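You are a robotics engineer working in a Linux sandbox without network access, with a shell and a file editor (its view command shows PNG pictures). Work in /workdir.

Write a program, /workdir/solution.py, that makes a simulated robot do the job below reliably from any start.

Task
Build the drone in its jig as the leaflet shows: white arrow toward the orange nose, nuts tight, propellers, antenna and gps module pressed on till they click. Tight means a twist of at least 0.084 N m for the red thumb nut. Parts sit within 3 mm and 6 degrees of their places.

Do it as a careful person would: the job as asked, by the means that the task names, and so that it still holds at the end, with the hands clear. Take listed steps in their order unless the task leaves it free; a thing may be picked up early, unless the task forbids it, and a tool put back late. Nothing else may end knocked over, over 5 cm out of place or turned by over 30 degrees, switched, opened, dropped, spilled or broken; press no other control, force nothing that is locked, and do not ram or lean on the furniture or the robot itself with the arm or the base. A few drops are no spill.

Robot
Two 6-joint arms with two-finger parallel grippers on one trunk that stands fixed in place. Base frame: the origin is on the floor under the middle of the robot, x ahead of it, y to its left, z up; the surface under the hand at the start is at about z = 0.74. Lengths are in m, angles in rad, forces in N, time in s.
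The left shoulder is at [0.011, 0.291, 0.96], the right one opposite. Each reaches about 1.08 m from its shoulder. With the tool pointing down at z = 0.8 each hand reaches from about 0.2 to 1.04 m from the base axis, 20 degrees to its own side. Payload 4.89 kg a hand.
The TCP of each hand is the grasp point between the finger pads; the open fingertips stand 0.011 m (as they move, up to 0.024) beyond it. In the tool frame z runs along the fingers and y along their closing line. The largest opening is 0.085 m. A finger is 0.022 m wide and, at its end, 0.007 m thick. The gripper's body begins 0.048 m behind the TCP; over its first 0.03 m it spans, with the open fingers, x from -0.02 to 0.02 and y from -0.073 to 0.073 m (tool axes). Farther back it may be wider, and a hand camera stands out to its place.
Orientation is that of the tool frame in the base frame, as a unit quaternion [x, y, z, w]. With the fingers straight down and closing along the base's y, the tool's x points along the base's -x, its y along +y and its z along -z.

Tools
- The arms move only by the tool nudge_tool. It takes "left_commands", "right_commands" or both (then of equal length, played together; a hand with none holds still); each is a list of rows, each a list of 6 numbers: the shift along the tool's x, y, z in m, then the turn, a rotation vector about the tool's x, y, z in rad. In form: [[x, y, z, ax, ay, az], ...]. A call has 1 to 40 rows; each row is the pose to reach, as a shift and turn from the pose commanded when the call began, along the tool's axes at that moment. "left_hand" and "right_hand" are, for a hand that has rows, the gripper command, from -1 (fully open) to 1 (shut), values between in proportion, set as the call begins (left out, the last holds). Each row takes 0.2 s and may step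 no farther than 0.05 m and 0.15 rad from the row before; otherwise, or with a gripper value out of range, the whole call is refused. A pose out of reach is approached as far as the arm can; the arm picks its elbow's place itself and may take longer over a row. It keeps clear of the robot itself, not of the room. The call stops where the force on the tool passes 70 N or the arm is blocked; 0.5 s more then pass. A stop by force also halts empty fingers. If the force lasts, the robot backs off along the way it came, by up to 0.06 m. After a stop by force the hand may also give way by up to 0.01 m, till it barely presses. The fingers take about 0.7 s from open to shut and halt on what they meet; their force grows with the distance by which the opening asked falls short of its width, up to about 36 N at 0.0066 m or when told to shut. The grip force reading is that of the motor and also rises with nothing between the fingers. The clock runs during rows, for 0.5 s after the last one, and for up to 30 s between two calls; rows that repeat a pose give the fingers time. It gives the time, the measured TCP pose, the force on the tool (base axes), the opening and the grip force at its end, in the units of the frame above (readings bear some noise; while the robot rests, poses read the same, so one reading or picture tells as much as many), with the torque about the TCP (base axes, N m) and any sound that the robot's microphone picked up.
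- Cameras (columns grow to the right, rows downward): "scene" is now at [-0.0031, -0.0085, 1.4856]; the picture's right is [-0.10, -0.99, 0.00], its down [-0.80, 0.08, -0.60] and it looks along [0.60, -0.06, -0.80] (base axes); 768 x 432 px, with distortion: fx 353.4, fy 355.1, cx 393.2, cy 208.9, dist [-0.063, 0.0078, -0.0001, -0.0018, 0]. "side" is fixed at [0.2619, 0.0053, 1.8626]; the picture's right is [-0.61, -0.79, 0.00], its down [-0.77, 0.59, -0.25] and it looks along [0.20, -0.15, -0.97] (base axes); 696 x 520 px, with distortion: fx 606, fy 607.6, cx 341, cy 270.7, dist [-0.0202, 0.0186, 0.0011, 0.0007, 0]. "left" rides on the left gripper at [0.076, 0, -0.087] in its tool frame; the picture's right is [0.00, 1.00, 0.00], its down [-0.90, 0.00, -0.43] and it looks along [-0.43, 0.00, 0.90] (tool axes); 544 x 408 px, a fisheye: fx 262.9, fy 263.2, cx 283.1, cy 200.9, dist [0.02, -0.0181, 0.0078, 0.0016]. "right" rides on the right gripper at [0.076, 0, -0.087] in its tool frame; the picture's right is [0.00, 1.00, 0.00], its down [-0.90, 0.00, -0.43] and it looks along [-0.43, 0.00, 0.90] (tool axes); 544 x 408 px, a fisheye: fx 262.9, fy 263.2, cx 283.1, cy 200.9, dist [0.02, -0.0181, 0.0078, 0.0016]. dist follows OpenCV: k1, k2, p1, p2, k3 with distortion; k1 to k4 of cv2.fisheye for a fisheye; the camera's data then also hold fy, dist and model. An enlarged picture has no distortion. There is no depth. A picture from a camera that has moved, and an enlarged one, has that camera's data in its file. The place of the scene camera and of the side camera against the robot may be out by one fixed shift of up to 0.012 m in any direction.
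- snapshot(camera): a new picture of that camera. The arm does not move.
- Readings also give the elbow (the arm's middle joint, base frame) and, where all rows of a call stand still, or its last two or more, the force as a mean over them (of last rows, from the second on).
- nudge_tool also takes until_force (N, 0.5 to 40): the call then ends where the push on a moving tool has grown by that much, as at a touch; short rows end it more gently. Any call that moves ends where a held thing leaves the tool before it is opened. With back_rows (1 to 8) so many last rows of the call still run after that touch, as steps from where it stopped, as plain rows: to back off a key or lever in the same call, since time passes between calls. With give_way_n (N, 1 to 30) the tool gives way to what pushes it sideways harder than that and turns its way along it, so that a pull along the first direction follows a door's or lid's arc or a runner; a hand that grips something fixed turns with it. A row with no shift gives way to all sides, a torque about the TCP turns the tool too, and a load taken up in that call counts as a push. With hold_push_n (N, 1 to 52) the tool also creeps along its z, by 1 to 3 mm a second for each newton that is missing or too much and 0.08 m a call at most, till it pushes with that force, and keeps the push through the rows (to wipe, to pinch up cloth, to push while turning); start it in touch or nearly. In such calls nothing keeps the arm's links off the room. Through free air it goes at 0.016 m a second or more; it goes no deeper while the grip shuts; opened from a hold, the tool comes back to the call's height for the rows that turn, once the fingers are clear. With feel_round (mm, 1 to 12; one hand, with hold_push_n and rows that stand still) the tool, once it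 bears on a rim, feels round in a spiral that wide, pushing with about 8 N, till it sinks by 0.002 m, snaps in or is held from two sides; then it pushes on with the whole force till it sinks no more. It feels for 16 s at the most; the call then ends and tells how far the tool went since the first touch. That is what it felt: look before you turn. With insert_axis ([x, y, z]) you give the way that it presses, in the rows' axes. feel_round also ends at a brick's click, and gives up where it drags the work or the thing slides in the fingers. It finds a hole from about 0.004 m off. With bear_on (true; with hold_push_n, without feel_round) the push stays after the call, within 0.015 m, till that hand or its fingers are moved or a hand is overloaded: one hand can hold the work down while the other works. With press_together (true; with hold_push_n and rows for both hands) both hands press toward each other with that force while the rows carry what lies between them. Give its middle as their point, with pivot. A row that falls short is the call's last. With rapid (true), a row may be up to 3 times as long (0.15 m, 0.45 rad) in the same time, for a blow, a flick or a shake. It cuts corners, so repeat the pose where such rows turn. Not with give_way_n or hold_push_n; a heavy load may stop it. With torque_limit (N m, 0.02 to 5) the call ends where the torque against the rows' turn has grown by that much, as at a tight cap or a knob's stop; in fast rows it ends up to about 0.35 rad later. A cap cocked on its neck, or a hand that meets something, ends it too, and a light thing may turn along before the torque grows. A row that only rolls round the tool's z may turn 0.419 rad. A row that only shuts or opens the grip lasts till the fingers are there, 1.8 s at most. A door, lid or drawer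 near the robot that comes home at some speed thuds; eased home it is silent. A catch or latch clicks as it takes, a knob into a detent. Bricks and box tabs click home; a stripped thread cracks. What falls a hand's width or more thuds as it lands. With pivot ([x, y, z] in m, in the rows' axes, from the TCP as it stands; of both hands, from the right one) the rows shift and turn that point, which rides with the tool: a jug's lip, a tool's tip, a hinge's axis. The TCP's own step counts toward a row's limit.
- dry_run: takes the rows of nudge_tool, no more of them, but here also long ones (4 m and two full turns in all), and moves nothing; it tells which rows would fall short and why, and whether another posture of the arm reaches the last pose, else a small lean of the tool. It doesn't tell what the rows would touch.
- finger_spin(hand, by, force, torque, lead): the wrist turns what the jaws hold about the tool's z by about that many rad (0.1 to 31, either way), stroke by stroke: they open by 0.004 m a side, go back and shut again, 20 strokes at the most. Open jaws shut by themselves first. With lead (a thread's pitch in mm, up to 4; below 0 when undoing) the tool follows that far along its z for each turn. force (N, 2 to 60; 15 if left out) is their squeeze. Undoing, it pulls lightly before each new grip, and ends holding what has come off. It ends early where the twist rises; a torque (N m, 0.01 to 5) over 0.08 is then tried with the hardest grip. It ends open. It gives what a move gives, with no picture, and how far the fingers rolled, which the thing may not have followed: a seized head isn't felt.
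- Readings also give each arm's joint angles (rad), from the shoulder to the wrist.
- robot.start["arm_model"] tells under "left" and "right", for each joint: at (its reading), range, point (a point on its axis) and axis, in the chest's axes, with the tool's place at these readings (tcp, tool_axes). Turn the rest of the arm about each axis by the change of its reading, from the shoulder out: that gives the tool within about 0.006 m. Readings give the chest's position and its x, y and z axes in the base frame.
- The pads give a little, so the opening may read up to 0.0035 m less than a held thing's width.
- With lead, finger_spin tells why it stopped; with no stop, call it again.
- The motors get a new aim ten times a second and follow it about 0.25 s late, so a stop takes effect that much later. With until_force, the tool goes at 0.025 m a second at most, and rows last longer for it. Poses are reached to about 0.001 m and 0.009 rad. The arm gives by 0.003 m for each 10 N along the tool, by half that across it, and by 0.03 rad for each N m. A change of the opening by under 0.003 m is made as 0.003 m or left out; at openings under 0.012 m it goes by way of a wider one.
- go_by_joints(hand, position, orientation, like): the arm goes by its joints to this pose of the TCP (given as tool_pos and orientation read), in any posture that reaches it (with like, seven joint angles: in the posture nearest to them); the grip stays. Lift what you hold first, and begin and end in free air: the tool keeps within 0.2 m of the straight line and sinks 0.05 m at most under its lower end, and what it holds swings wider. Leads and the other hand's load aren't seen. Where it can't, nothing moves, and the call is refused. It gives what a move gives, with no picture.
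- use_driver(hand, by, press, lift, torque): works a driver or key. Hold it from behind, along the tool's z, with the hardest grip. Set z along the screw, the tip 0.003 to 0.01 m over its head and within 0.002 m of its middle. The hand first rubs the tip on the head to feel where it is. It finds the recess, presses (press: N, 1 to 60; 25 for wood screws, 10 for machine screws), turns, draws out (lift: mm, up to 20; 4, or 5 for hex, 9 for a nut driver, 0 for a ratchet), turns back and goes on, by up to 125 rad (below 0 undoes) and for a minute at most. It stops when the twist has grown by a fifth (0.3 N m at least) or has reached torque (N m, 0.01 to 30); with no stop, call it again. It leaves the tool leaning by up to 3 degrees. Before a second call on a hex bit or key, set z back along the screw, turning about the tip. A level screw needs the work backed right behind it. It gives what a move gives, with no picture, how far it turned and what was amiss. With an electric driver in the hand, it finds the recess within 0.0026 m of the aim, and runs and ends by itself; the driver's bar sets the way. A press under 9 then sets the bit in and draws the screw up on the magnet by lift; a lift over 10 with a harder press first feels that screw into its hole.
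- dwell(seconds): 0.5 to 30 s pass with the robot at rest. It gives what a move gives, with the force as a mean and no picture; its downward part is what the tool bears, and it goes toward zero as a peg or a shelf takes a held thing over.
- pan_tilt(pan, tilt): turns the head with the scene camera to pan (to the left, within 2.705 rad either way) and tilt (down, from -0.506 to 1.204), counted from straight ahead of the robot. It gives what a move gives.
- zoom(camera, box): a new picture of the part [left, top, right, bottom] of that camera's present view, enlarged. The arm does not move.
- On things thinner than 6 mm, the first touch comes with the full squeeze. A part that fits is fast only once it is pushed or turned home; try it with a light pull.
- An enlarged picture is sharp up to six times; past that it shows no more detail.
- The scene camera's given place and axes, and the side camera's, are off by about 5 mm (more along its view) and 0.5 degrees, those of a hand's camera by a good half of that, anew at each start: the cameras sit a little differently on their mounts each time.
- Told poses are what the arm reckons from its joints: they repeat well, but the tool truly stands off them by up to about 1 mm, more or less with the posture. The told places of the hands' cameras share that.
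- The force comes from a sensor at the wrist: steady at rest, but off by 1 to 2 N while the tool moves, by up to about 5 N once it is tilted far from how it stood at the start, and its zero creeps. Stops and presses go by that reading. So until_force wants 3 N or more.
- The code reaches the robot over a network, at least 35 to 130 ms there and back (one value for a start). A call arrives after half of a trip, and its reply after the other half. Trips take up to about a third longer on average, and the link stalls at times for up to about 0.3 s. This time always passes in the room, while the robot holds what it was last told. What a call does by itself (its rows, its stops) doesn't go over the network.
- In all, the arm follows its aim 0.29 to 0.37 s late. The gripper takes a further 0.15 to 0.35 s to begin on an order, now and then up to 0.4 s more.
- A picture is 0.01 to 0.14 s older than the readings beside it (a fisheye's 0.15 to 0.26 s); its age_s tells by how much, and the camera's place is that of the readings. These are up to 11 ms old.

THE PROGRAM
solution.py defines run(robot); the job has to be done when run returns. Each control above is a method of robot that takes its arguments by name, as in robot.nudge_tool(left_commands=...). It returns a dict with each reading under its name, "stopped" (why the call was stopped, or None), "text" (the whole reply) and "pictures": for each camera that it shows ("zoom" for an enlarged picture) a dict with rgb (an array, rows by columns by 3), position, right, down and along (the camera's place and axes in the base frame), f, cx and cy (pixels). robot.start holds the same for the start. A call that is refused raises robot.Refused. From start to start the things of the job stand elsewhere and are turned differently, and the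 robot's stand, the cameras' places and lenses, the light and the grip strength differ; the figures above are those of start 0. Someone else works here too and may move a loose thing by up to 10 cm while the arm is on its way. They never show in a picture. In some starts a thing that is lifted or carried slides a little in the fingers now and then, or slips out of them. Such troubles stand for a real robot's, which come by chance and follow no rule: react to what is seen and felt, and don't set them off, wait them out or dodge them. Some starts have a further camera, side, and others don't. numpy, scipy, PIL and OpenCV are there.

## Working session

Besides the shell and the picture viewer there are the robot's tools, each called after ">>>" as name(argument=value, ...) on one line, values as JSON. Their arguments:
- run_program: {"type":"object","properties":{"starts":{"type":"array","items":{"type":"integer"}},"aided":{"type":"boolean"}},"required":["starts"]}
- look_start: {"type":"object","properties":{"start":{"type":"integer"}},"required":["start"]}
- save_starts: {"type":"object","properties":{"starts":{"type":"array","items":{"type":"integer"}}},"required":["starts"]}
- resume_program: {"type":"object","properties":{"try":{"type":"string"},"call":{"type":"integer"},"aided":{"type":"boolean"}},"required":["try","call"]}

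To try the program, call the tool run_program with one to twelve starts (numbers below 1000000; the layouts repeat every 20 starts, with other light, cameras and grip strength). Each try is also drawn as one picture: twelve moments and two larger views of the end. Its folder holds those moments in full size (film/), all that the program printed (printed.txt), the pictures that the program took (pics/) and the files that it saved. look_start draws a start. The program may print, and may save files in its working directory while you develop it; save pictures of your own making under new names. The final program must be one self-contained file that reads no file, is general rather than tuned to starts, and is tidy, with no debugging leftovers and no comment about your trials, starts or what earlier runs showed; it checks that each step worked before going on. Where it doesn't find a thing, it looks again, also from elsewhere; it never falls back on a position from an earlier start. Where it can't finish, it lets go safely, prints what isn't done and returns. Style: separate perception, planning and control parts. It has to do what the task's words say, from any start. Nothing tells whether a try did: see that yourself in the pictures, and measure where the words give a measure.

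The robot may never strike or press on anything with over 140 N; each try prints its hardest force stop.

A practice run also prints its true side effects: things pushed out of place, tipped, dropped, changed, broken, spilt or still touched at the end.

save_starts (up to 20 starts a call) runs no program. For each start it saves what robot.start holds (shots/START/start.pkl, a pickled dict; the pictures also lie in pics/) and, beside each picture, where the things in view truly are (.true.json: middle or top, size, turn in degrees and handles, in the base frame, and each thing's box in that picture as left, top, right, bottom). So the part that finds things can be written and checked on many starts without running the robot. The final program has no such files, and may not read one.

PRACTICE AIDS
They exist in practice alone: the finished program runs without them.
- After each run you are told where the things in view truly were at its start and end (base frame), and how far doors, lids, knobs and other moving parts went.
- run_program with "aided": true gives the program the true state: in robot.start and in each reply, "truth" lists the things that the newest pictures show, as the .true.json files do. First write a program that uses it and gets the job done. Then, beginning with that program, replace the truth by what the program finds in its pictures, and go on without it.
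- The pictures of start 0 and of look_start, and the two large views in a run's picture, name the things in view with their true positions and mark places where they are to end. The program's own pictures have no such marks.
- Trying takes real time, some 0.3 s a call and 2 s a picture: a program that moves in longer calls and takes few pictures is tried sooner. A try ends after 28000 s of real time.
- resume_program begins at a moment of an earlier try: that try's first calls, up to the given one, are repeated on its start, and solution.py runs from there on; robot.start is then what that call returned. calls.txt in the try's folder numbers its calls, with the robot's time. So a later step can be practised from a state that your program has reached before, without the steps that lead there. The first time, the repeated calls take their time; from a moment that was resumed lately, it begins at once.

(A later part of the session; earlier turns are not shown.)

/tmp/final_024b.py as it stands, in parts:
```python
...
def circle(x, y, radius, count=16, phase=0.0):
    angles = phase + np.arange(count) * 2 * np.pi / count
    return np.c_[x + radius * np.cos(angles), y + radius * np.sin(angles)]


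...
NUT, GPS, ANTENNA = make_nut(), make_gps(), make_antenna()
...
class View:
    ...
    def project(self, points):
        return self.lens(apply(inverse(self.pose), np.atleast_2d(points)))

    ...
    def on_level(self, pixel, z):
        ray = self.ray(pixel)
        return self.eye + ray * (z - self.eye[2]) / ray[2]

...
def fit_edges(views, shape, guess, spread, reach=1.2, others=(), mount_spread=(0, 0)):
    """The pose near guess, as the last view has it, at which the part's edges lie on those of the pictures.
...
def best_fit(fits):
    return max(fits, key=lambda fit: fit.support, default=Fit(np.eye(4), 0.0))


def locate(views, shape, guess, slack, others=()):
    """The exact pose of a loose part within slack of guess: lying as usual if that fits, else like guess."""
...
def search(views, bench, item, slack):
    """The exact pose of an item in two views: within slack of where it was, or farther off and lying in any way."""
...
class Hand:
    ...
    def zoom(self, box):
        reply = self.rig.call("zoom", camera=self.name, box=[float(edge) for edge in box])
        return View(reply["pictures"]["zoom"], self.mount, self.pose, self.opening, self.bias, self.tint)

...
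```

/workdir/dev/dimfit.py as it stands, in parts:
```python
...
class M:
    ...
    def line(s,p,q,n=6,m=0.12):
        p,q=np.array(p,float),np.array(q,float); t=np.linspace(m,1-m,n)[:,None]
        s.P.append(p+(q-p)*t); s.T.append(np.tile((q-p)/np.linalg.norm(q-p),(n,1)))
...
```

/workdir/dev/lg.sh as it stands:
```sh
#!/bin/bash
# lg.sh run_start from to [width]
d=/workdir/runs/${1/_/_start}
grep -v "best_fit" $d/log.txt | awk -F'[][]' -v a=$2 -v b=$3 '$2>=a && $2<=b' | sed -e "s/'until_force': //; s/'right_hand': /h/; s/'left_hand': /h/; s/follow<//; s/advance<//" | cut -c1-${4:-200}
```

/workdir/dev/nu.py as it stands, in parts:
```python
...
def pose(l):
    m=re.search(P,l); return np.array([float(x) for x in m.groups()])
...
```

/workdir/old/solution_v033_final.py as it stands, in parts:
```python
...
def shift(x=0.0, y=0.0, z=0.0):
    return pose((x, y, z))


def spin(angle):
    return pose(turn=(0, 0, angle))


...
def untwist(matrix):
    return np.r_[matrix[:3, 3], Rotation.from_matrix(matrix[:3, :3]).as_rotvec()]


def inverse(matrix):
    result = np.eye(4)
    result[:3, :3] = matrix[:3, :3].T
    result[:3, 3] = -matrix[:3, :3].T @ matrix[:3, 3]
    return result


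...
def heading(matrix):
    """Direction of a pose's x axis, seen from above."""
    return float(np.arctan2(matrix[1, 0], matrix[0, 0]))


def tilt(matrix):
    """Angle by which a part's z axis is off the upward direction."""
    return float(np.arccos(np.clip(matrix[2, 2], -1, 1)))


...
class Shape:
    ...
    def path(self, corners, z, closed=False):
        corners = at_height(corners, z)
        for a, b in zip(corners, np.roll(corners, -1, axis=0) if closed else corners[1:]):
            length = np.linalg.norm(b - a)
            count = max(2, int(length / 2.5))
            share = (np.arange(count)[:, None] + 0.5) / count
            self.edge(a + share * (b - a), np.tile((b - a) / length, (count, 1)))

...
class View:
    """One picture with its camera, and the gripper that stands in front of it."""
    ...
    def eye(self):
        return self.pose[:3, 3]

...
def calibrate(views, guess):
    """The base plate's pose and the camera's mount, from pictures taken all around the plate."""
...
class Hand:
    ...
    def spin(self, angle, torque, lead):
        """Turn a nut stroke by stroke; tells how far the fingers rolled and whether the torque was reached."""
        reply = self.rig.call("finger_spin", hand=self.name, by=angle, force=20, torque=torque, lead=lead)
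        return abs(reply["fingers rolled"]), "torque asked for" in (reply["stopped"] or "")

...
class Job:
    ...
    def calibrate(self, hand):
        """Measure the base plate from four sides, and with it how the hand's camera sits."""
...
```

```bash
cd /workdir && dev/lg.sh 024_83 238 256 200 | cut -c1-215 | head -50; echo; dev/lg.sh 032_1021 345 362 200 | cut -c1-215 | head -40
```

```text
[238] t332 r pull<lift r5 {12} -> (575.1,-160.7,801.7 y-165.2 l0.3) F[0.5, -0.3, -0.3] w13.2 
[238]    plan right mount at [0.0, 0.0, 2.5] side -165 lean 0 lift 0.0 cost 0.6 item (574.7,-160.4,750.8 y-0.0 l0.3)
[239] t335 r travel r11  -> (662.0,-101.7,836.4 y-165.1 l0.3) F[0.2, 0.1, 0.3] w13.2 
[241]    fit locate_held<line_up thumb nut v[241] (661.8,-101.7,809.7 y-0.1 l0.3) s0.84 d(-0.00 -0.02 -0.16 | 0.0 -0.0 0.0)
[241]    fit locate_carrier<see_seat base plate v[240] (695.1,-70.6,749.4 y179.4 l0.1) s0.57 d(-0.57 0.48 -0.55 | 0.0 -0.1 -0.2)
[241]    fit locate_carrier<see_seat base plate v[240] (695.2,-70.6,749.4 y179.4 l0.1) s0.57 d(-0.65 0.50 -0.60 | 0.1 -0.1 -0.2)
[242] t337 r line_up r3  -> (663.8,-102.0,835.3 y-165.6 l0.3) F[0.5, -0.2, 0.4] w13.2 
[243] t339 r lower r8 {4} -> (663.8,-102.0,832.0 y-165.6 l0.2) F[-0.4, -0.3, 1.1] w13.2 STOP row 7 (right hand): touch
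[243]    lower thumb nut False gap 8.8
[244] t341 r pull<bring r7 {6} -> (663.8,-101.6,836.2 y-165.6 l0.3) F[0.4, 0.0, 0.2] w13.2 
[245] t343 r travel r7  -> (662.5,-101.9,836.1 y-165.6 l0.3) F[0.2, -0.1, -0.3] w13.2 
[247]    fit locate_held<line_up thumb nut v[247] (662.6,-102.0,809.3 y-0.6 l0.3) s0.84 d(0.33 0.17 -0.12 | 0.0 0.0 0.0)
[247]    fit locate_carrier<see_seat base plate v[246] (695.1,-70.6,749.4 y179.5 l0.1) s0.52 d(-0.59 0.46 -0.58 | -0.0 -0.1 -0.2)
[247]    fit locate_carrier<see_seat base plate v[246] (695.2,-70.6,749.4 y179.4 l0.0) s0.52 d(-0.60 0.48 -0.60 | 0.0 -0.0 -0.2)
[248] t344 r line_up r3  -> (662.5,-101.8,836.2 y-165.6 l0.3) F[0.3, 0.1, -0.3] w13.2 
[249] t346 r lower r8 {4} -> (662.9,-102.0,831.1 y-165.6 l0.3) F[0.1, -0.8, -0.4] w13.2 STOP row 8 (right hand): touch
[250] t354 r feel_round<lower r2 {'hold_push_n': 8, 'feel_round': 2.5, 'insert_axis': [0.00041867920068696627, 0.0063608312489963036, 0.9999796820603646]} -> (657.6,-106.1,827.0 y-168.1 l0.4) F[2.1, -
[250]    TEXT the right tool went since the first touch: [-0.0055, -0.004, -0.0004]
[251] t355 r lower r6 {4} -> (657.4,-103.4,827.0 y-168.0 l0.2) F[3.0, 0.2, -0.2] w12.9 STOP row 1 (right hand): touch
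[251]    lower thumb nut True gap 3.7
[252] t357 r roll<screw_down r7 {'hold_push_n': 3} -> (657.0,-103.3,826.5 y33.2 l0.5) F[4.1, 0.4, 3.4] w12.9 
[253] t362 r roll<screw_down r18 {h0.506} -> (655.0,-103.2,824.4 y0.0 l0.2) F[0.7, 0.2, 0.1] w21.6 
[254] t365 r roll<screw_down r18 {h0.741} -> (657.2,-102.0,825.5 y-82.7 l0.6) F[2.7, 1.3, -0.4] w13.2 STOP row 8 (right hand): the held thing left the tool
[255] t368 r roll<screw_down r8 {h0.506} -> (656.7,-101.8,824.9 y-0.0 l0.5) F[-0.1, -0.3, 0.0] w20.4 
[256] t372 r roll<screw_down r18 {h0.741} -> (658.2,-101.1,825.6 y84.6 l0.8) F[2.8, 1.0, 0.3] w13.5 STOP row 16 (right hand): the held thing left the tool

[345] t627 r travel r19  -> (762.7,-37.2,837.9 y-149.9 l0.3) F[-0.1, -0.1, -0.8] w12.7 
[347]    fit locate_held<line_up thumb nut v[347] (762.2,-36.3,810.9 y30.1 l0.2) s0.79 d(-0.45 0.94 -0.18 | 0.0 0.0 0.0)
[347]    fit locate_carrier<see_seat base plate v[346] (796.0,-68.3,749.6 y179.9 l0.1) s0.38 d(-0.25 -0.23 -0.37 | 0.0 0.1 -0.2)
[347]    fit locate_carrier<see_seat base plate v[346] (796.0,-68.4,749.6 y179.1 l0.1) s0.42 d(-0.22 -0.15 -0.44 | 0.1 -0.1 -1.0)
[348] t628 r line_up r3  -> (764.7,-37.3,835.6 y-149.9 l0.1) F[-0.3, 0.5, -0.7] w12.7 
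[350]    fit locate_held<line_up thumb nut v[350] (764.6,-36.5,808.5 y30.1 l0.1) s0.82 d(0.35 -0.23 -0.10 | 0.0 0.0 0.0)
[350]    fit locate_carrier<see_seat base plate v[349] (796.3,-68.5,749.5 y179.2 l0.1) s0.41 d(-0.54 -0.13 -0.46 | 0.1 0.0 -0.9)
[350]    fit locate_carrier<see_seat base plate v[349] (796.4,-68.4,749.5 y179.1 l0.0) s0.43 d(-0.61 -0.15 -0.50 | 0.0 0.0 -1.0)
[351] t630 r line_up r3  -> (765.6,-37.4,835.6 y-150.9 l0.1) F[-0.4, 0.6, -0.7] w12.7 
[352] t632 r lower r8 {4} -> (765.7,-36.7,833.2 y-150.9 l0.1) F[-0.4, 0.6, 0.2] w12.7 STOP row 7 (right hand): touch
[352]    lower thumb nut False gap 9.6
[353] t634 r pull<bring r7 {6} -> (765.8,-36.5,837.1 y-150.9 l0.1) F[-0.3, 0.6, -1.0] w12.7 
[354] t636 r travel r7  -> (763.4,-37.6,836.0 y-149.9 l0.2) F[0.3, 0.5, -0.7] w12.7 
[356]    fit locate_held<line_up thumb nut v[356] (763.0,-36.7,808.8 y30.1 l0.1) s0.80 d(-0.18 0.19 -0.12 | 0.0 0.0 0.0)
[356]    fit locate_carrier<see_seat base plate v[355] (796.0,-68.3,749.5 y179.2 l0.0) s0.47 d(-0.17 -0.30 -0.49 | -0.0 -0.0 -0.9)
[356]    fit locate_carrier<see_seat base plate v[355] (796.0,-68.3,749.5 y179.1 l0.0) s0.48 d(-0.20 -0.29 -0.49 | -0.0 -0.0 -1.0)
[357] t638 r line_up r3  -> (765.0,-37.1,836.5 y-150.9 l0.4) F[-0.1, 0.2, -0.9] w12.7 
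[359]    fit locate_held<line_up thumb nut v[359] (765.2,-36.4,809.2 y29.1 l0.4) s0.82 d(0.48 -0.28 -0.05 | 0.0 0.0 0.0)
[359]    fit locate_carrier<see_seat base plate v[358] (796.3,-68.6,749.6 y179.2 l0.1) s0.44 d(-0.55 -0.03 -0.35 | 0.1 0.0 -0.9)
[359]    fit locate_carrier<see_seat base plate v[358] (796.4,-68.6,749.6 y179.2 l0.1) s0.44 d(-0.60 -0.01 -0.39 | 0.1 0.1 -0.9)
[360] t640 r lower r8 {4} -> (765.0,-37.2,833.3 y-150.9 l0.4) F[-0.5, 0.2, 0.2] w12.7 STOP row 7 (right hand): touch
[361] t650 r feel_round<lower r2 {'hold_push_n': 8, 'feel_round': 2.5, 'insert_axis': [-0.003545463323143068, 0.003722447579214078, 0.9999867864496229]} -> (761.4,-36.5,828.0 y-150.7 l0.7) F[1.1, 0.5,
[361]    TEXT the right tool went since the first touch: [-0.0038, 0.0006, -0.0049]
[362] t651 r lower r6 {4} -> (761.4,-36.5,828.0 y-150.7 l0.6) F[0.4, 0.3, 0.7] w12.5 STOP row 3 (right hand): touch
[362]    lower thumb nut True gap 4.1
```

```bash
cd /workdir && cat > solution.py <<'E'
import numpy as np
from scipy.spatial.transform import Rotation
def show(tag, r):
    h = 'right'
    R = Rotation.from_quat(r[h + '_orientation']).as_matrix()
    print(tag, 'tool', np.round(1000 * np.array(r[h + '_tool_pos']), 1), 'x', R[:, 0].round(3), 'z', R[:, 2].round(3), 'w', r[h + '_grip_width'], 'F', r[h + '_ft_force'], r.get('stopped'))
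    for t in r.get('truth') or []:
        s = str(t)
        if ('thumb' in s or 'top plate' in s):
            print('   ', {k: v for k, v in t.items() if k not in ('box', 'handles')})
def run(robot):
    show('start', robot.start)
    show('z', robot.zoom(camera='right', box=[233, 200, 333, 300]))
    show('z', robot.zoom(camera='right', box=[183, 150, 383, 350]))
    show('s', robot.snapshot(camera='scene'))
    show('open', robot.nudge_tool(right_commands=[[0] * 6] * 4, right_hand=1 - 2 * 21 / 85))
    show('z', robot.zoom(camera='right', box=[233, 200, 333, 300]))
    show('up', robot.nudge_tool(right_commands=[[0, 0, -0.015, 0, 0, 0]] * 3))
    show('z', robot.zoom(camera='right', box=[213, 160, 353, 300]))
E
```

```text
(no output)
```

>>> resume_program(try="034_start111", call=304, aided=true)

```text
start 111: the program crashed; ended at 462 s after 1 calls; force stops 0; side effects: kit frame is still touched; kit nut1 is still touched; picture: runs/035_start111/film.png
truly, at the start (base frame, m): motor arm middle [0.62, 0.188, 0.771], turned 90.0 degrees; motor arm middle [0.697, 0.164, 0.771], turned -128.0 degrees; motor arm middle [0.6, 0.036, 0.766], turned 67.0 degrees; motor arm middle [0.887, -0.078, 0.766], turned 115.0 degrees; silver clamp plate middle [0.86, -0.2, 0.76], turned -90.0 degrees; blue speed controller middle [0.655, -0.315, 0.754], turned -97.0 degrees; green flight controller middle [0.674, -0.227, 0.754], turned -59.0 degrees; orange camera pod middle [0.768, -0.198, 0.762], turned -90.0 degrees; teal tail mount middle [0.776, -0.293, 0.762], turned 83.0 degrees; top plate middle [0.86, -0.302, 0.762], turned -90.0 degrees; red thumb nut middle [0.642, -0.102, 0.755], turned -35.0 degrees; red thumb nut middle [0.6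, -0.1, 0.755], turned 71.0 degrees; red thumb nut middle [0.588, -0.296, 0.755], turned 118.0 degrees; red thumb nut middle [0.675, -0.077, 0.755], turned 151.0 degrees; white gps module middle [0.67, -0.463, 0.755], turned -23.0 degrees; push-in antenna middle [0.62, -0.392, 0.784], turned -90.0 degrees
truly, at the end (base frame, m): motor arm middle [0.792, 0.025, 0.771], turned 44.0 degrees; motor arm middle [0.698, -0.066, 0.771], turned -136.0 degrees; motor arm middle [0.699, 0.027, 0.771], turned 134.0 degrees; motor arm middle [0.791, -0.067, 0.771], turned -45.0 degrees; silver clamp plate middle [0.744, -0.021, 0.769], turned -91.0 degrees; blue speed controller middle [0.749, -0.021, 0.775], turned -90.0 degrees; green flight controller middle [0.745, -0.021, 0.784], turned -90.0 degrees; orange camera pod middle [0.698, -0.02, 0.782], turned -91.0 degrees; teal tail mount middle [0.788, -0.021, 0.782], turned -90.0 degrees; top plate middle [0.744, -0.021, 0.798], turned -91.0 degrees; red thumb nut middle [0.719, -0.046, 0.803], turned -53.0 degrees; red thumb nut middle [0.6, -0.1, 0.755], turned 71.0 degrees; red thumb nut middle [0.588, -0.296, 0.755], turned 118.0 degrees; red thumb nut middle [0.619, 0.052, 0.755], turned 165.0 degrees; white gps module middle [0.67, -0.464, 0.755], turned -22.0 degrees; push-in antenna middle [0.62, -0.392, 0.784], turned -90.0 degrees
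start tool [718.4 -46.4 823.8] x [-0.966 -0.258  0.004] z [-0.004 -0.003 -1.   ] w 0.0125 F [0.4, -0.2, 0.7] stopped in row 2 (right hand): the force on the tool changed by as much as was asked; the commanded pose now lies on the row's line, as far along as the tool got
    {'name': 'top plate', 'centre': [0.744, -0.021, 0.798], 'size': [0.08, 0.08, 0.007], 'yaw': -91.0, 'tilt': 0, 'foot_top_z': [0.794, 0.801]}
    {'name': 'red thumb nut', 'centre': [0.719, -0.046, 0.803], 'size': [0.013, 0.013, 0.011], 'yaw': -53.0, 'tilt': 13, 'foot_top_z': [0.796, 0.81]}
    {'name': 'red thumb nut', 'centre': [0.6, -0.1, 0.755], 'size': [0.013, 0.013, 0.011], 'yaw': 71.0, 'tilt': 0, 'foot_top_z': [0.75, 0.761]}
    {'name': 'red thumb nut', 'centre': [0.588, -0.296, 0.755], 'size': [0.013, 0.013, 0.011], 'yaw': 118.0, 'tilt': 0, 'foot_top_z': [0.75, 0.761]}
    {'name': 'red thumb nut', 'centre': [0.619, 0.052, 0.755], 'size': [0.013, 0.013, 0.011], 'yaw': 165.0, 'tilt': 0, 'foot_top_z': [0.75, 0.761]}
Traceback (most recent call last):
  File "solution.py", line 13, in run
    show('z', robot.zoom(camera='right', box=[233, 200, 333, 300]))
    ~~~~^^^^^^^^^^^^^^^^^^^^^^^^^^^^^^^^^^^^^^^^^^^^^^^^^^^^^^^^^^^
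  File "solution.py", line 5, in show
    R = Rotation.from_quat(r[h + '_orientation']).as_matrix()
                           ~^^^^^^^^^^^^^^^^^^^^
KeyError: 'right_orientation'
```

>>> resume_program(try="034_start109", call=307, aided=true)

```text
start 109: the program crashed; ended at 504 s after 1 calls; force stops 0; side effects: kit nut2 is still touched; picture: runs/036_start109/film.png
truly, at the start (base frame, m): motor arm middle [0.638, 0.211, 0.766], turned -86.0 degrees; motor arm middle [0.756, 0.235, 0.771], turned 106.0 degrees; motor arm middle [0.82, 0.238, 0.771], turned 90.0 degrees; motor arm middle [0.915, 0.189, 0.766], turned 54.0 degrees; silver clamp plate middle [0.91, -0.15, 0.76], turned -90.0 degrees; blue speed controller middle [0.722, -0.143, 0.754], turned -162.0 degrees; green flight controller middle [0.733, -0.205, 0.754], turned -90.0 degrees; orange camera pod middle [0.813, -0.131, 0.762], turned -1.0 degrees; teal tail mount middle [0.793, -0.209, 0.762], turned 91.0 degrees; top plate middle [0.91, -0.252, 0.762], turned -90.0 degrees; red thumb nut middle [0.684, 0.035, 0.755], turned -41.0 degrees; red thumb nut middle [0.641, -0.269, 0.755], turned 161.0 degrees; red thumb nut middle [0.797, 0.093, 0.755], turned 85.0 degrees; red thumb nut middle [0.692, -0.211, 0.755], turned 75.0 degrees; white gps module middle [0.715, -0.27, 0.757], turned -114.0 degrees; push-in antenna middle [0.67, -0.342, 0.784], turned -90.0 degrees
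truly, at the end (base frame, m): motor arm middle [0.748, -0.015, 0.771], turned -137.0 degrees; motor arm middle [0.749, 0.077, 0.771], turned 135.0 degrees; motor arm middle [0.842, 0.076, 0.771], turned 45.0 degrees; motor arm middle [0.841, -0.016, 0.771], turned -45.0 degrees; silver clamp plate middle [0.795, 0.03, 0.769], turned -1.0 degrees; blue speed controller middle [0.799, 0.03, 0.775], turned -91.0 degrees; green flight controller middle [0.795, 0.03, 0.784], turned -91.0 degrees; orange camera pod middle [0.748, 0.031, 0.782], turned -91.0 degrees; teal tail mount middle [0.838, 0.03, 0.782], turned -90.0 degrees; top plate middle [0.796, 0.03, 0.798], turned -91.0 degrees; red thumb nut middle [0.763, 0.063, 0.802], turned -87.0 degrees; red thumb nut middle [0.761, -0.003, 0.811], turned -172.0 degrees; red thumb nut middle [0.797, 0.093, 0.755], turned 85.0 degrees; red thumb nut middle [0.676, -0.3, 0.755], turned 85.0 degrees; white gps module middle [0.715, -0.27, 0.757], turned -114.0 degrees; push-in antenna middle [0.67, -0.342, 0.784], turned -90.0 degrees
start tool [761.3  -3.8 828.2] x [-0.869 -0.495 -0.001] z [-0.001  0.004 -1.   ] w 0.0124 F [0.5, 0.1, 2.1] stopped in row 4 (right hand): the force on the tool changed by as much as was asked; the commanded pose now lies on the row's line, as far along as the tool got
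    {'name': 'top plate', 'centre': [0.796, 0.03, 0.798], 'size': [0.08, 0.08, 0.007], 'yaw': -91.0, 'tilt': 0, 'foot_top_z': [0.794, 0.802]}
    {'name': 'red thumb nut', 'centre': [0.763, 0.063, 0.802], 'size': [0.013, 0.013, 0.011], 'yaw': -87.0, 'tilt': 0, 'foot_top_z': [0.797, 0.808]}
    {'name': 'red thumb nut', 'centre': [0.761, -0.003, 0.811], 'size': [0.013, 0.013, 0.011], 'yaw': -172.0, 'tilt': 1, 'foot_top_z': [0.805, 0.817]}
    {'name': 'red thumb nut', 'centre': [0.797, 0.093, 0.755], 'size': [0.013, 0.013, 0.011], 'yaw': 85.0, 'tilt': 0, 'foot_top_z': [0.75, 0.761]}
    {'name': 'red thumb nut', 'centre': [0.676, -0.3, 0.755], 'size': [0.013, 0.013, 0.011], 'yaw': 85.0, 'tilt': 0, 'foot_top_z': [0.75, 0.761]}
Traceback (most recent call last):
  File "solution.py", line 13, in run
    show('z', robot.zoom(camera='right', box=[233, 200, 333, 300]))
    ~~~~^^^^^^^^^^^^^^^^^^^^^^^^^^^^^^^^^^^^^^^^^^^^^^^^^^^^^^^^^^^
  File "solution.py", line 5, in show
    R = Rotation.from_quat(r[h + '_orientation']).as_matrix()
                           ~^^^^^^^^^^^^^^^^^^^^
KeyError: 'right_orientation'
```

```bash
cd /workdir && cp old/solution_v033_final.py solution.py && cat > dev/re9.py <<'E'
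import sys,glob,os,json,cv2,numpy as np
sys.path.insert(0,'/workdir')
exec(open('/workdir/solution.py').read())
np.set_printoptions(precision=2,suppress=True)
def load(run):
    r='/workdir/runs/%s_start%s/'%tuple(run.split('_'))
    calls=[int(l.split()[0]) for l in open(r+'calls.txt') if l.split()[-1]=='zoom']
    fs=sorted(glob.glob(r+'pics/*_zoom.png'),key=lambda f:int(os.path.basename(f).split('_')[0]))
    return dict(zip(calls,fs))
def view(f,mount,opening,bias=np.zeros(3),tint=None):
    j=json.load(open(f[:-3]+'json')); j['rgb']=cv2.imread(f)[...,::-1].copy()
    cam=np.eye(4); cam[:3,:3]=Rotation.from_matrix(np.array([j['right'],j['down'],j['along']]).T).as_matrix(); cam[:3,3]=1000*np.array(j['position'])+bias
    c=np.eye(4); c[:3,:3]=Rotation.from_matrix(np.array([[0,1,0],[-.9026,0,-.4305],[-.4305,0,.9026]]).T).as_matrix(); c[:3,3]=[76,0,-87]
    return View(j,mount,cam@inverse(c),opening,bias,tint)
def sh(T): return f"({T[0,3]:.1f},{T[1,3]:.1f},{T[2,3]:.1f} y{np.degrees(heading(T)):.1f} t{np.degrees(tilt(T)):.1f})"
if __name__=='__main__':
    P=load('034_109')
    for n in list(P)[:13]: print(n,sh(view(P[n],np.eye(4),85).tool))
    ns=list(P)
    for grp in (ns[4:8],ns[8:12]):
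        vs=[view(P[n],np.eye(4),85) for n in grp]
        fit=calibrate(vs,shift(795,30,750)@spin(np.pi)); print(grp,sh(fit.pose),fit.support,untwist(fit.mount))
        import pickle; pickle.dump(fit,open(f'/tmp/cal{grp[0]}.pkl','wb'))
E
python3 dev/re9.py
```

```text
3 (785.3,273.3,1089.0 y-179.9 t173.3)
4 (785.3,273.3,1089.1 y-179.9 t173.2)
7 (784.6,-224.8,1089.3 y-179.9 t173.0)
8 (784.5,-224.9,1089.3 y-179.9 t173.0)
10 (758.0,-7.0,878.6 y88.3 t179.6)
12 (778.8,31.6,875.9 y179.7 t156.9)
14 (812.0,18.9,873.4 y-178.2 t169.2)
16 (757.2,70.1,865.6 y-88.1 t179.8)
19 (756.4,-9.4,872.2 y88.4 t179.8)
21 (778.0,29.5,875.0 y-179.7 t156.9)
23 (818.6,35.5,872.3 y178.7 t166.9)
25 (756.6,67.9,865.9 y-88.6 t179.7)
27 (821.1,273.2,876.3 y-86.8 t179.9)
[10, 12, 14, 16] (796.1,29.6,749.9 y-180.0 t0.0) 0.7624683009298394 [ 1.31 -1.84 -0.67 -0.    0.    0.  ]
[19, 21, 23, 25] (796.0,29.7,750.6 y179.9 t0.1) 0.8068783068783069 [ 1.23 -0.47 -5.47  0.    0.   -0.  ]
```

```bash
cd /workdir && sed -n '/^# Planning/,$p' src/d_planning.py | sed -n '/^class Plan/,$p' | cut -c1-125 | head -215; sed -n 330,420p src/f_job.py
```

```text
class Plan:
    hand: "Hand"
    item: Item
    grip: Grip
    lift: float
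    cost: float
    place: Place = None         # None if the item is only to be put aside
    turn: np.ndarray = None     # of the part about its axis, in its seat

    @property
    def grasp(self):
        """The tool's pose when it takes the item."""
        return shift(z=self.lift) @ self.item.pose @ self.grip.tool

    @property
    def held(self):
        """The part's pose in the tool's axes."""
        return inverse(self.grasp) @ self.item.pose

    @property
    def tips(self):
        return self.grasp @ shift(z=tip_length(self.grip.width))

    @property
    def headroom(self):
        """From how high the open fingers come at the item."""
        top = apply(self.item.pose, self.item.shape.corners)[:, 2].max()
        return min(top - self.tips[2, 3] + 11 * np.sin(lean(self.grasp)) + 14, 55)

    @property
    def seat(self):
        return seat_of(self.place) @ self.turn


def sits(shape, where, seat):
    """Whether a part is down in its seat; beside its bolts, shaft or socket it would be much farther off."""
    error = untwist(inverse(seat) @ (where if shape.symmetry in (1, 4) else turned_like(where, seat)))
    return (np.abs(error) < (4, 4, 2.5, 0.08, 0.08, 0.08)).all()


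def on_its_way_in(item, place):
    """The seat, turned like the item, if the item is on its bolts, shaft or socket already."""
    if place is None:
        return None
    offset = inverse(seat_of(place)) @ item.pose
    period = 2 * np.pi / item.shape.symmetry if item.shape.symmetry in (1, 4) else 1e-9
    twisted = wrap(heading(offset), period)
    in_line = apart(offset, (0, 0)) <= 4 and tilt(offset) <= 0.2 and abs(twisted) <= 0.12
    if not in_line or not -4 < offset[2, 3] < place.depth - 2:
        return None
    return seat_of(place) @ spin(heading(offset) - twisted)


def failures(bench, tips):
    """How often grips have failed with the fingertips about there; one from the same direction counts twice."""
    return sum(1 + (angle_between(tips, other) < 0.2) for other in bench.failed_grips
               if apart(tips, other) < 7 and abs(tips[:3, 1] @ other[:3, 1]) > 0.9)


def hemmed_in(bench, item):
    """Whether several grips in a row have failed on a loose item that lies low beside something."""
    middle, radius = apply(item.pose, item.shape.middle), item.shape.radius
    return middle[2] < MAT_Z + 25 and sum(apart(tips, middle) < radius + 8 for tips in bench.failed_grips) >= 3


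def ways_to_take(bench, heights, hands, item):
    """Plans, as yet without a place, for the grips that a hand reaches; the best first."""
    plans, least = [], np.inf
    for grip in sorted(item.shape.grips, key=lambda grip: grip.cost):
        lowest_tool = item.pose @ grip.tool
        if grip.cost > least and not grip.mounts or lean(lowest_tool) > MOST_LEAN or abs(lowest_tool[2, 1]) > 0.7:
            continue
        for lift in np.linspace(0, grip.lift, 3):
            tool = shift(z=lift) @ lowest_tool
            efforts = [effort(bench, hand, tool) + apart(hand.pose, tool) / 250 for hand in hands]
            cost = (grip.cost + lift + crowding(bench, heights, tool, grip.width + 2 * FINGER_GAP)
                    + 7 * failures(bench, tool @ shift(z=tip_length(grip.width))))
            if grip.mounts or cost + min(efforts) < least and not fouls(item, tool, grip.width):
                least = min(least, cost + min(efforts))
                plans += [Plan(hand, item, grip, lift, cost + more) for hand, more in zip(hands, efforts)]
    return sorted((plan for plan in plans if plan.cost < np.inf), key=lambda plan: plan.cost)


def plan_move(bench, hands, item, place):
    """The best way to bring an item to a place, or else aside; None if no hand reaches it."""
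    heights = bench.heights([item])
    takes = ways_to_take(bench, heights, hands, item)
    if not takes:
        return None
    best = replace(takes[0], cost=takes[0].cost + DETOUR * (1 + 3 * item.moves + 4 * (item.shape is ANTENNA)))
    for take in takes if place else []:
        if take.cost < best.cost and take.grip.mounts:
            tool = inverse(take.held)
            for turn in seat_turns(item.shape):
                put = seat_of(place) @ turn @ tool
                cost = take.cost + effort(bench, take.hand, put)
                for opening in (take.grip.width, take.grip.width + 8):
                    cost += crowding(bench, heights, put, opening) / 2 if cost < best.cost else 0
                if cost < best.cost:
                    best = replace(take, cost=cost, place=place, turn=turn)
    return best


def choose(bench, hands, items, places):
    """The best plan for any of the items: for one that is half in already, else for the nearest free place."""
    plans = []
    for item in items:
        begun = [place for place in places if on_its_way_in(item, place) is not None]
        crowds = {place: len(set(in_the_way(bench, place)) - {item}) for place in begun or places}
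        place = min(crowds, key=lambda place: (crowds[place], apart(seat_of(place), item.pose)), default=None)
        if plan := plan_move(bench, hands, item, place):
            plans.append(replace(plan, cost=plan.cost + 20 * crowds.get(place, 0) - 1000 * len(begun)))
    return min(plans, key=lambda plan: plan.cost, default=None)


def in_the_way(bench, place, margin=14):
    """The loose items that lie under or close to the part of a place."""
    seat = seat_of(place)
    outline, items = apply(seat, part_points(place.shape))[:, :2], []
    for item in bench.loose():
        points = apply(item.pose, part_points(item.shape))
        points = points[points[:, 2] > seat[2, 3] - margin, :2]
        stands = item.shape is ANTENNA and tilt(item.pose) < 0.3
        if not stands and apart(item.pose, seat) < 200 and cdist(outline, points).min(initial=margin) < margin:
            items.append(item)
    return items


def way_off(jig, shape, place):
    """The poses through which a part is lifted; one that hangs on a bolt is levelled about it and drawn off."""
    normal, poses, height = place[:3, 2], [place], 24
    for tip in apply(jig, np.array(BOLT_TIPS)):
        if tilt(place) < 0.8 and hidden(tip[None] - (0, 0, 45), tip, place, shape.solids)[0]:
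            hole = tip + (0, 0, normal @ (apply(place, (0, 0, 2)) - tip) / normal[2])
            turn = np.cross(normal, (0, 0, 1)) / np.sinc(tilt(place) / np.pi)
            poses = [shift(*hole) @ pose(turn=share * turn) @ shift(*-hole) @ place for share in np.linspace(0, 1, 9)]
            rise = (apply(place, shape.corners) - apply(poses[-1], shape.corners))[:, 2].max()
            poses = [shift(z=z) @ turned_pose for z, turned_pose in zip(np.linspace(0, rise, 9), poses)]
            height = max(MAT_Z + BOLT_TOP + 4 - poses[-1][2, 3], 10)
            break
    return poses[1:] + [shift(z=z) @ poses[-1] for z in np.linspace(0, height, int(height / 5) + 2)[1:]]


def look_back(setbacks):
    """How far back from the mat's middle to survey it; after setbacks, from other places."""
    return (0, 0, 70, -60)[setbacks % 4]


def resting_pose(shape, held, opening):
    """A held part on level ground at the origin, as close to its way of resting as the hand can set it down."""
    points = apply(inverse(held), gripper_points(round(opening)))
    tips = gripper_points(round(opening))[:, 2] > -10
    rests = [pitch(shape.leans[len(shape.leans) // 2])]
    if shape is ANTENNA:        # it can't stand on its plug
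        rests = [pitch(np.pi / 2) @ spin(angle) for angle in ALL_ROUND]
    rest = max(rests, key=lambda turn: apply(turn, points[~tips])[:, 2].min()) @ shift(*-shape.middle)
    tool = rest @ inverse(held)
    axis = np.cross(tool[:3, 2], (0, 0, -1))
    for angle in np.arange(0, lean(tool) + 0.1, 0.1):
        place = pose(turn=angle * axis / (np.linalg.norm(axis) + 1e-9)) @ rest
        place = shift(z=-lowest(shape, place)) @ place
        if lean(place @ inverse(held)) < MOST_LEAN - 0.1 and (apply(place, points)[:, 2] > np.where(tips, -7, 3)).all():
            break
    return place


def free_spot(bench, hands, hand, jig):
    """A pose on the mat, clear of the drone and handy for these hands, for what one of them holds."""
    item, heights = hand.item, bench.heights([hand.item])
    cells, resting = bench.cells[::6, ::6].reshape(-1, 2), resting_pose(item.shape, hand.held, hand.opening + 8)
    radius = item.shape.radius + 20 * (tilt(resting) > 0.3)
    bare = (heights == MAT_Z) & (bench.inland > 15)
    room = bench.CELL * cv2.distanceTransform(bare.astype(np.uint8), cv2.DIST_L2, 3)[::6, ::6].ravel() - radius
    costs = (cdist(cells, [other.arm.shoulder[:2] for other in hands]).max(axis=1)
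             + 0.5 * np.linalg.norm(cells - item.key[:2], axis=1) + 20 * np.maximum(22 - room, 0)
             + 20 * np.maximum(135 + radius - np.linalg.norm(cells - jig[:2, 3], axis=1), 0))
    options = []
    for k, angle in itertools.product(np.argsort(costs), ALL_ROUND[::2]):
        spot = shift(*cells[k], MAT_Z) @ spin(angle) @ resting
        tool = spot @ inverse(hand.held)
        if (cost := effort(bench, hand, tool)) < 25:
            options.append((cost + costs[k] / 20 + crowding(bench, heights, shift(z=8) @ tool, hand.opening + 8), spot))
        if len(options) == 500:
            break
    return min(options, key=lambda option: option[0], default=(0, item.pose))[1]


def plan_rake(bench, hand, item):
    """A tool pose at which the shut fingertips bear on a hemmed-in item, and the way to draw it into the open."""
    heights, with_item = bench.heights([item]), bench.heights()
    body, middle = apply(item.pose, part_points(item.shape)), apply(item.pose, item.shape.middle)
    soles, options = grid((-10, -6), (11, 7), 2.0).reshape(-1, 2), []
    for offset, side in itertools.product(grid((-24, -24), (25, 25), 4.0).reshape(-1, 2), ALL_ROUND[::2]):
        under = middle[:2] + offset + turned(soles, side)
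        tops = sample(with_item, bench.index(under))
        bearing = (tops > tops.max() - 1) & (tops > sample(heights, bench.index(under)))
        if bearing.sum() >= 6:
            tool = tool_down((*middle[:2] + offset, tops.max() + tip_length(0)), side)
            options.append((effort(bench, hand, tool) + crowding(bench, heights, tool, 0) - bearing.mean()
                            + apart(under[bearing].mean(axis=0), middle) / 5, tool))
    cost, tool = min(options, key=lambda option: option[0], default=(np.inf, None))

    def hindrance(way):
        return sum(crowding(bench, heights, shift(*way * share) @ tool, 0)
                   + 40 * np.clip(-2 - bench.clearance(heights, body + way * share), 0, 8).mean()
                   for share in (0.2, 0.4, 0.7, 1))

    return (tool, min(at_height(circle(0, 0, 45, 24), 0), key=hindrance)) if cost < np.inf else None


def raised(tool, distance):
    """A tool pose, moved as steeply upward as the fingers can slide along what is between them."""
    way = np.array([0, 0, 1]) - tool[2, 1] * tool[:3, 1]
    return shift(*way * distance / np.linalg.norm(way)) @ tool
            plan = self.take(self.plan(blockers[0].shape, blockers[:1], []) if blockers else plan)
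            if plan.place:
                return self.mount(plan)
            self.put_aside(plan.hand, self.hands)
        raise Mishap(f"there is no way to mount the {shape.name}")

    # Going on after a mishap.

    def free_hands(self):
        """Put down what the hands still hold, and take them up from the work."""
        for hand in self.hands:
            if hand.item:
                self.lift(hand)
                self.put_aside(hand, [hand])
            elif hand.pose[2, 3] < MAT_Z + 150:
                hand.let_go(35)

    def find_drone(self):
        """Look whether the jig has been pushed; if so, the bench's map follows it."""
        frame, hand = self.base.item, self.nearest_hand(self.jig)
        self.make_room(hand)
        view = self.look_at(hand, frame, np.pi, 90, offset=(35, 0, 150), opening=MAX_OPENING)
        likeness, rough = match_drone(view, frame, self.bench.mounted)
        if likeness > 0.4 and (apart(rough, self.jig) > 2.5 or angle_between(rough, self.jig) > 0.04):
            self.bench.move_drone(self.jig, rough)
        fit = locate_carrier([view], frame, self.bench.mounted, self.bench.covers(frame, self.jig))
        if fit.support > 0.35 and (apart(fit.pose, self.jig) > 1.2 or angle_between(fit.pose, self.jig) > 0.012):
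            self.bench.move_drone(self.jig, fit.pose)

    def find_again(self):
        """The part last carried, if it is found near where the hand has left it."""
        item, self.in_work = self.in_work, None
        if item is None:
            return []
        self.bench.fallen.add(item.shape)
        hand, spot = self.nearest_hand(item.pose), np.r_[item.key[:2], MAT_Z + 25]
        self.make_room(hand)
        views = []
        for offset in ((35, 0, 120), (-10, -40 * hand.side, 120)):
            hand.hover(self.bench, viewpoint(spot, np.pi, offset), spot, MAX_OPENING)
            views.append(hand.look([Item(item.shape, shift(*spot - item.key) @ item.pose)], 80))
        fit = search(views, self.bench, item, 12)
        if fit.support < CLEAR:
            return []
        self.in_work = Item(item.shape, fit.pose, moves=item.moves)
        return [self.in_work]

    def recover(self, setbacks):
        self.free_hands()
        if self.base.item and self.base.item.mounted:
            self.find_drone()
            known = self.find_again()
            self.bench.take_stock(sum(self.survey(look_back(setbacks)).values(), []), known)

    def persist(self, action):
        """Carry out an action; after a mishap, see how things stand and try again."""
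        for setbacks in range(PATIENCE):
            try:
                if setbacks:
                    self.recover(setbacks)
                return action(setbacks)
            except MISHAPS as mishap:
                print(f"Trying again: {mishap}.")
                if isinstance(mishap, Dropped):
                    self.in_work = mishap.item
        raise Mishap("too many mishaps in a row")

    def do(self, places):
        while empty := [place for place in places if place.item is None]:
            self.persist(lambda _: self.fill_one(empty))

    def withdraw(self):
        self.free_hands()
        for hand in sorted(self.hands, key=lambda hand: hand.pose[2, 3]):
            self.park(hand)

    def run(self):
        try:
            self.persist(self.begin)
            for places in self.steps:
                self.do(places)
            print("The drone is built.")
        except Mishap as mishap:
            missing = Counter(place.shape.name for places in self.steps for place in places if place.item is None)
            print(f"Giving up: {mishap}. Not mounted: {', '.join(f'{n} {name}' for name, n in missing.items())}.")
        for _ in range(3):
            try:
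                return self.withdraw()
            except MISHAPS as mishap:
                print(f"The hands aren't clear yet: {mishap}.")
```

```bash
cd /workdir && cat > dev/re9b.py <<'E'
exec(open('/workdir/dev/re9.py').read().split("if __name__")[0])
import pickle
P=load('034_109')
vs=[view(P[n],np.eye(4),85) for n in (10,12,14,16)]
cal=calibrate(vs,shift(795,30,750)@spin(np.pi)); M=cal.mount; bias=np.array([0,0,750-cal.pose[2,3]])
for n in (291,293,299,300,302,303): print(n,sh(view(P[n],M,12.4,bias).tool))
a,b=view(P[291],M,85,bias),view(P[293],M,19.5,bias)
g=shift(641,-269,750)
for vs in ([a],[b],[a,b]):
    f=locate(vs,NUT,g,10); print('locate',len(vs),sh(f.pose),f.support)
for z in (740,745,755,760):
    f=locate([a],NUT,shift(*a.on_level(a.project(np.array([641,-269,758.]))[0],z+8)-(0,0,8)),10); print('from z',z,sh(f.pose),f.support)
    f=locate([a,b],NUT,f.pose,8); print('   both',sh(f.pose),f.support)
for n in (251,300,303):
    v=view(P[n],M,12.4,bias)
    print(n)
    for dz in (-4,-2,0,2,4,6):
        ray=v.tool@shift(z=26.7-dz)@pose(turn=(np.pi,0,0))
        best=best_fit(fit_edges([v],NUT,v.tool@shift(x,0,26.7-dz)@pose(turn=(np.pi,0,0)),(1,0.1,0.004,1e-4),2.0) for x in (-4,-2,0,2,4))
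        print('  dz',dz,(inverse(v.tool)@best.pose)[:3,3],round(best.support,2))
    for dz in (-3,0,3):
        best=best_fit(fit_edges([v],NUT,v.tool@shift(x,0,26.7-dz)@pose(turn=(np.pi,0,0)),(2,3,0.004,1e-4),2.0) for x in (-4,-2,0,2,4))
        print('  free from',dz,(inverse(v.tool)@best.pose)[:3,3],round(best.support,2))
E
python3 dev/re9b.py
```

```text
291 (678.8,-269.4,890.6 y-180.0 t179.6)
293 (638.1,-267.9,807.9 y-180.0 t169.7)
299 (765.8,-2.1,837.6 y-150.3 t179.8)
300 (765.7,-2.1,837.6 y-150.3 t179.8)
302 (761.7,-3.8,835.8 y-150.3 t179.8)
303 (761.7,-3.8,835.8 y-150.3 t179.8)
locate 1 (642.6,-269.3,756.8 y0.1 t10.4) 0.8243243243243243
locate 1 (641.3,-269.4,750.4 y0.0 t0.0) 0.9428571428571428
locate 2 (641.5,-269.5,750.2 y-0.0 t0.1) 0.7611940298507462
from z 740 (643.0,-269.4,754.7 y0.1 t10.0) 0.7183098591549296
   both (641.6,-269.5,750.1 y0.1 t0.1) 0.7611940298507462
from z 745 (642.8,-269.3,755.9 y0.1 t10.4) 0.7702702702702703
   both (641.5,-269.5,750.1 y0.1 t0.1) 0.7611940298507462
from z 755 (642.4,-269.3,757.8 y0.1 t10.4) 0.8571428571428571
   both (641.5,-269.5,750.1 y0.1 t0.1) 0.7611940298507462
from z 760 (642.2,-269.3,758.7 y0.0 t10.2) 0.8571428571428571
   both (641.5,-269.5,750.1 y0.0 t0.1) 0.746268656716418
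251
  dz -4 [-3.33 -0.22 30.69] 0.78
  dz -2 [-1.63 -0.16 28.67] 0.89
  dz 0 [-0.19 -0.11 26.72] 0.86
  dz 2 [ 1.24 -0.08 24.76] 0.86
  dz 4 [ 2.97 -0.1  22.71] 0.71
  dz 6 [ 4.49 -0.07 20.76] 0.55
  free from -3 [-0.83 -0.14 27.59] 0.91
  free from 0 [-0.82 -0.13 27.58] 0.89
  free from 3 [-0.45 -0.12 27.08] 0.86
300
  dz -4 [-6.16 -0.26 30.67] 0.51
  dz -2 [-4.35 -0.18 28.68] 0.67
  dz 0 [-2.68 -0.14 26.69] 0.75
  dz 2 [-1.06 -0.12 24.68] 0.89
  dz 4 [ 0.4  -0.12 22.73] 0.88
  dz 6 [ 1.9  -0.14 20.76] 0.76
  free from -3 [-0.96 -0.12 24.54] 0.89
  free from 0 [-0.99 -0.12 24.57] 0.89
  free from 3 [-0.81 -0.12 24.33] 0.87
303
  dz -4 [-6.07 -0.29 30.67] 0.48
  dz -2 [-4.21 -0.19 28.65] 0.67
  dz 0 [-2.55 -0.17 26.65] 0.71
  dz 2 [-1.05 -0.14 24.68] 0.89
  dz 4 [ 0.4  -0.12 22.73] 0.9
  dz 6 [ 2.01 -0.13 20.72] 0.8
  free from -3 [-1.01 -0.14 24.61] 0.9
  free from 0 [-0.9  -0.14 24.48] 0.89
  free from 3 [-0.88 -0.13 24.44] 0.89
```

```bash
cd /workdir && cat > dev/nu2.py <<'E'
import re,glob,sys,pickle,numpy as np
P=r"\(([-\d.]+),([-\d.]+),([-\d.]+) y([-\d.]+) l([-\d.]+)\)"
def ps(l): return np.array([float(x) for x in re.search(P,l).groups()])
def rot(h): h=np.radians(h); return np.array([[np.cos(h),np.sin(h)],[-np.sin(h),np.cos(h)]])
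A=[]
for d in sorted(sum((glob.glob(f'/workdir/runs/{r}_start*') for r in ('022','024','032')),[])):
    L=open(d+'/log.txt').read().splitlines(); hand=None; nut=False; st={}
    for l in L:
        if '=== ' in l: nut='thumb nut' in l; st=dict(k=0,first=True)
        if re.search(r't\d+ (l|r) ',l):
            prev,hand=hand,ps(l)
            if nut and 'lower' in l and 'before' not in st: st['before']=prev; st['firstend']=hand
            if 'feel_round' in l: st['feel']=True
            if nut and 'lower' in l: st['F']=np.array(eval(re.search(r'F(\[.*?\])',l)[1]))
        if not nut: continue
        if 'locate_held' in l:
            st['N']=ps(l); st['H']=hand; st['ns']=float(re.search(r' s([\d.]+) ',l)[1]); st['nv']=int(re.search(r'v\[(\d+)',l)[1])
            if st['first']:
                dd=np.array([float(x) for x in re.search(r'd\((.*?) \|',l)[1].split()]); st['d0']=rot(hand[3]-st['N'][3])@dd[:2]; st['dz0']=dd[2]; st['first']=False
        if 'locate_carrier' in l:
            c=(ps(l),float(re.search(r' s([\d.]+) ',l)[1])); n=re.search(r'v\[(\d+)',l)[1]
            if st.get('cn')!=n or c[1]>st['C'][1]+0.08: st['C']=c
            st['cn']=n
        if 'lower thumb nut' in l and 'N' in st and 'before' in st:
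            C=st['C'][0]; off=st['N'][:3]-st['H'][:3]
            seats=[C[:2]+rot(C[3]).T@(31.82*np.array(s)) for s in ((1,1),(1,-1),(-1,1),(-1,-1))]
            seat=min(seats,key=lambda s:np.linalg.norm(s-st['N'][:2])); R=rot(hand[3])
            A.append(dict(d=d,ok='True' in l,feel=st.pop('feel',False),k=st['k'],pre=R@(st.pop('before')[:2]+off[:2]-seat),touch=R@(st['firstend'][:2]+off[:2]-seat),post=R@(hand[:2]+off[:2]-seat),gap=float(l.split()[-1]),d0=st['d0'],dz0=st['dz0'],ns=st['ns'],cs=st['C'][1],cz=C[2],F=R@st['F'][:2],wide=int(st['cn']),nv=st['nv'],nut=hand[:3]+off))
            st['k']+=1
pickle.dump(A,open('/tmp/nu2.pkl','wb'))
np.set_printoptions(precision=2,suppress=True)
def stat(name,v): v=np.array(v); print(name,len(v),'mean',v.mean(0),'sd',v.std(0),'5/50/95',np.percentile(v,[5,50,95],axis=0).T.tolist() if 0 else np.percentile(v,[2,50,98],axis=0).T.round(2).tolist())
stat('d0',[a['d0'] for a in A if a['k']==0]); stat('nsupport',[a['ns'] for a in A]); stat('cz',[a['cz'] for a in A])
for name,S in (('ok nofeel',[a for a in A if a['ok'] and not a['feel']]),('miss/feel',[a for a in A if not a['ok'] or a['feel']])):
    stat(name+' pre',[a['pre'] for a in S]); stat(name+' touch',[a['touch'] for a in S])
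stat('post nofeel',[a['post'] for a in A if a['ok'] and not a['feel']]); stat('post feel',[a['post'] for a in A if a['ok'] and a['feel']])
stat('miss gap',[a['gap'] for a in A if not a['ok']]); stat('ok gap',[a['gap'] for a in A if a['ok']])
import cv2
im=np.full((600,1200,3),255,np.uint8)
for o in (300,900):
    for r in (1,2,3): cv2.circle(im,(o,300),80*r,(200,200,200))
    cv2.line(im,(o,0),(o,600),(200,200,200)); cv2.line(im,(o-300,300),(o+300,300),(200,200,200))
for a in A:
    good=a['ok'] and not a['feel']
    cv2.circle(im,tuple(int(v) for v in 300+80*a['pre']),4,(0,160,0) if good else (0,0,255),-1)
    if a['ok']: cv2.circle(im,tuple(int(v) for v in np.array([900,300])+80*a['post']),4,(0,160,0) if good else (255,0,0),-1)
cv2.imwrite('/tmp/a.png',im)
E
python3 dev/nu2.py
```

```text
d0 140 mean [-0.14  0.21] sd [0.49 0.64] 5/50/95 [[-1.17, -0.19, 0.84], [-1.07, 0.12, 1.47]]
nsupport 193 mean 0.8438860103626943 sd 0.052055445342272084 5/50/95 [0.73, 0.84, 0.93]
cz 193 mean 749.8072538860104 sd 0.3071669354202518 5/50/95 [749.1, 749.9, 750.3]
ok nofeel pre 107 mean [-0.04  0.04] sd [0.44 0.4 ] 5/50/95 [[-1.03, -0.03, 0.78], [-0.69, 0.03, 0.82]]
ok nofeel touch 107 mean [ 0.12 -0.02] sd [0.41 0.37] 5/50/95 [[-0.73, 0.13, 0.8], [-0.82, 0.01, 0.65]]
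miss/feel pre 86 mean [-0.28  0.09] sd [0.44 0.44] 5/50/95 [[-1.1, -0.33, 0.62], [-0.7, 0.11, 0.89]]
miss/feel touch 86 mean [-0.23 -0.  ] sd [0.47 0.41] 5/50/95 [[-1.16, -0.16, 0.68], [-0.8, -0.0, 0.81]]
post nofeel 107 mean [ 0.1  -0.02] sd [0.42 0.4 ] 5/50/95 [[-0.88, 0.1, 0.8], [-0.8, 0.0, 0.65]]
post feel 33 mean [ 1.27 -0.41] sd [1.41 0.92] 5/50/95 [[-0.97, 1.29, 4.32], [-2.18, -0.42, 1.32]]
miss gap 53 mean 8.415094339622643 sd 0.8040924161696495 5/50/95 [6.81, 8.4, 9.7]
ok gap 140 mean 3.997857142857143 sd 0.6012448820266707 5/50/95 [2.68, 4.0, 5.14]
```

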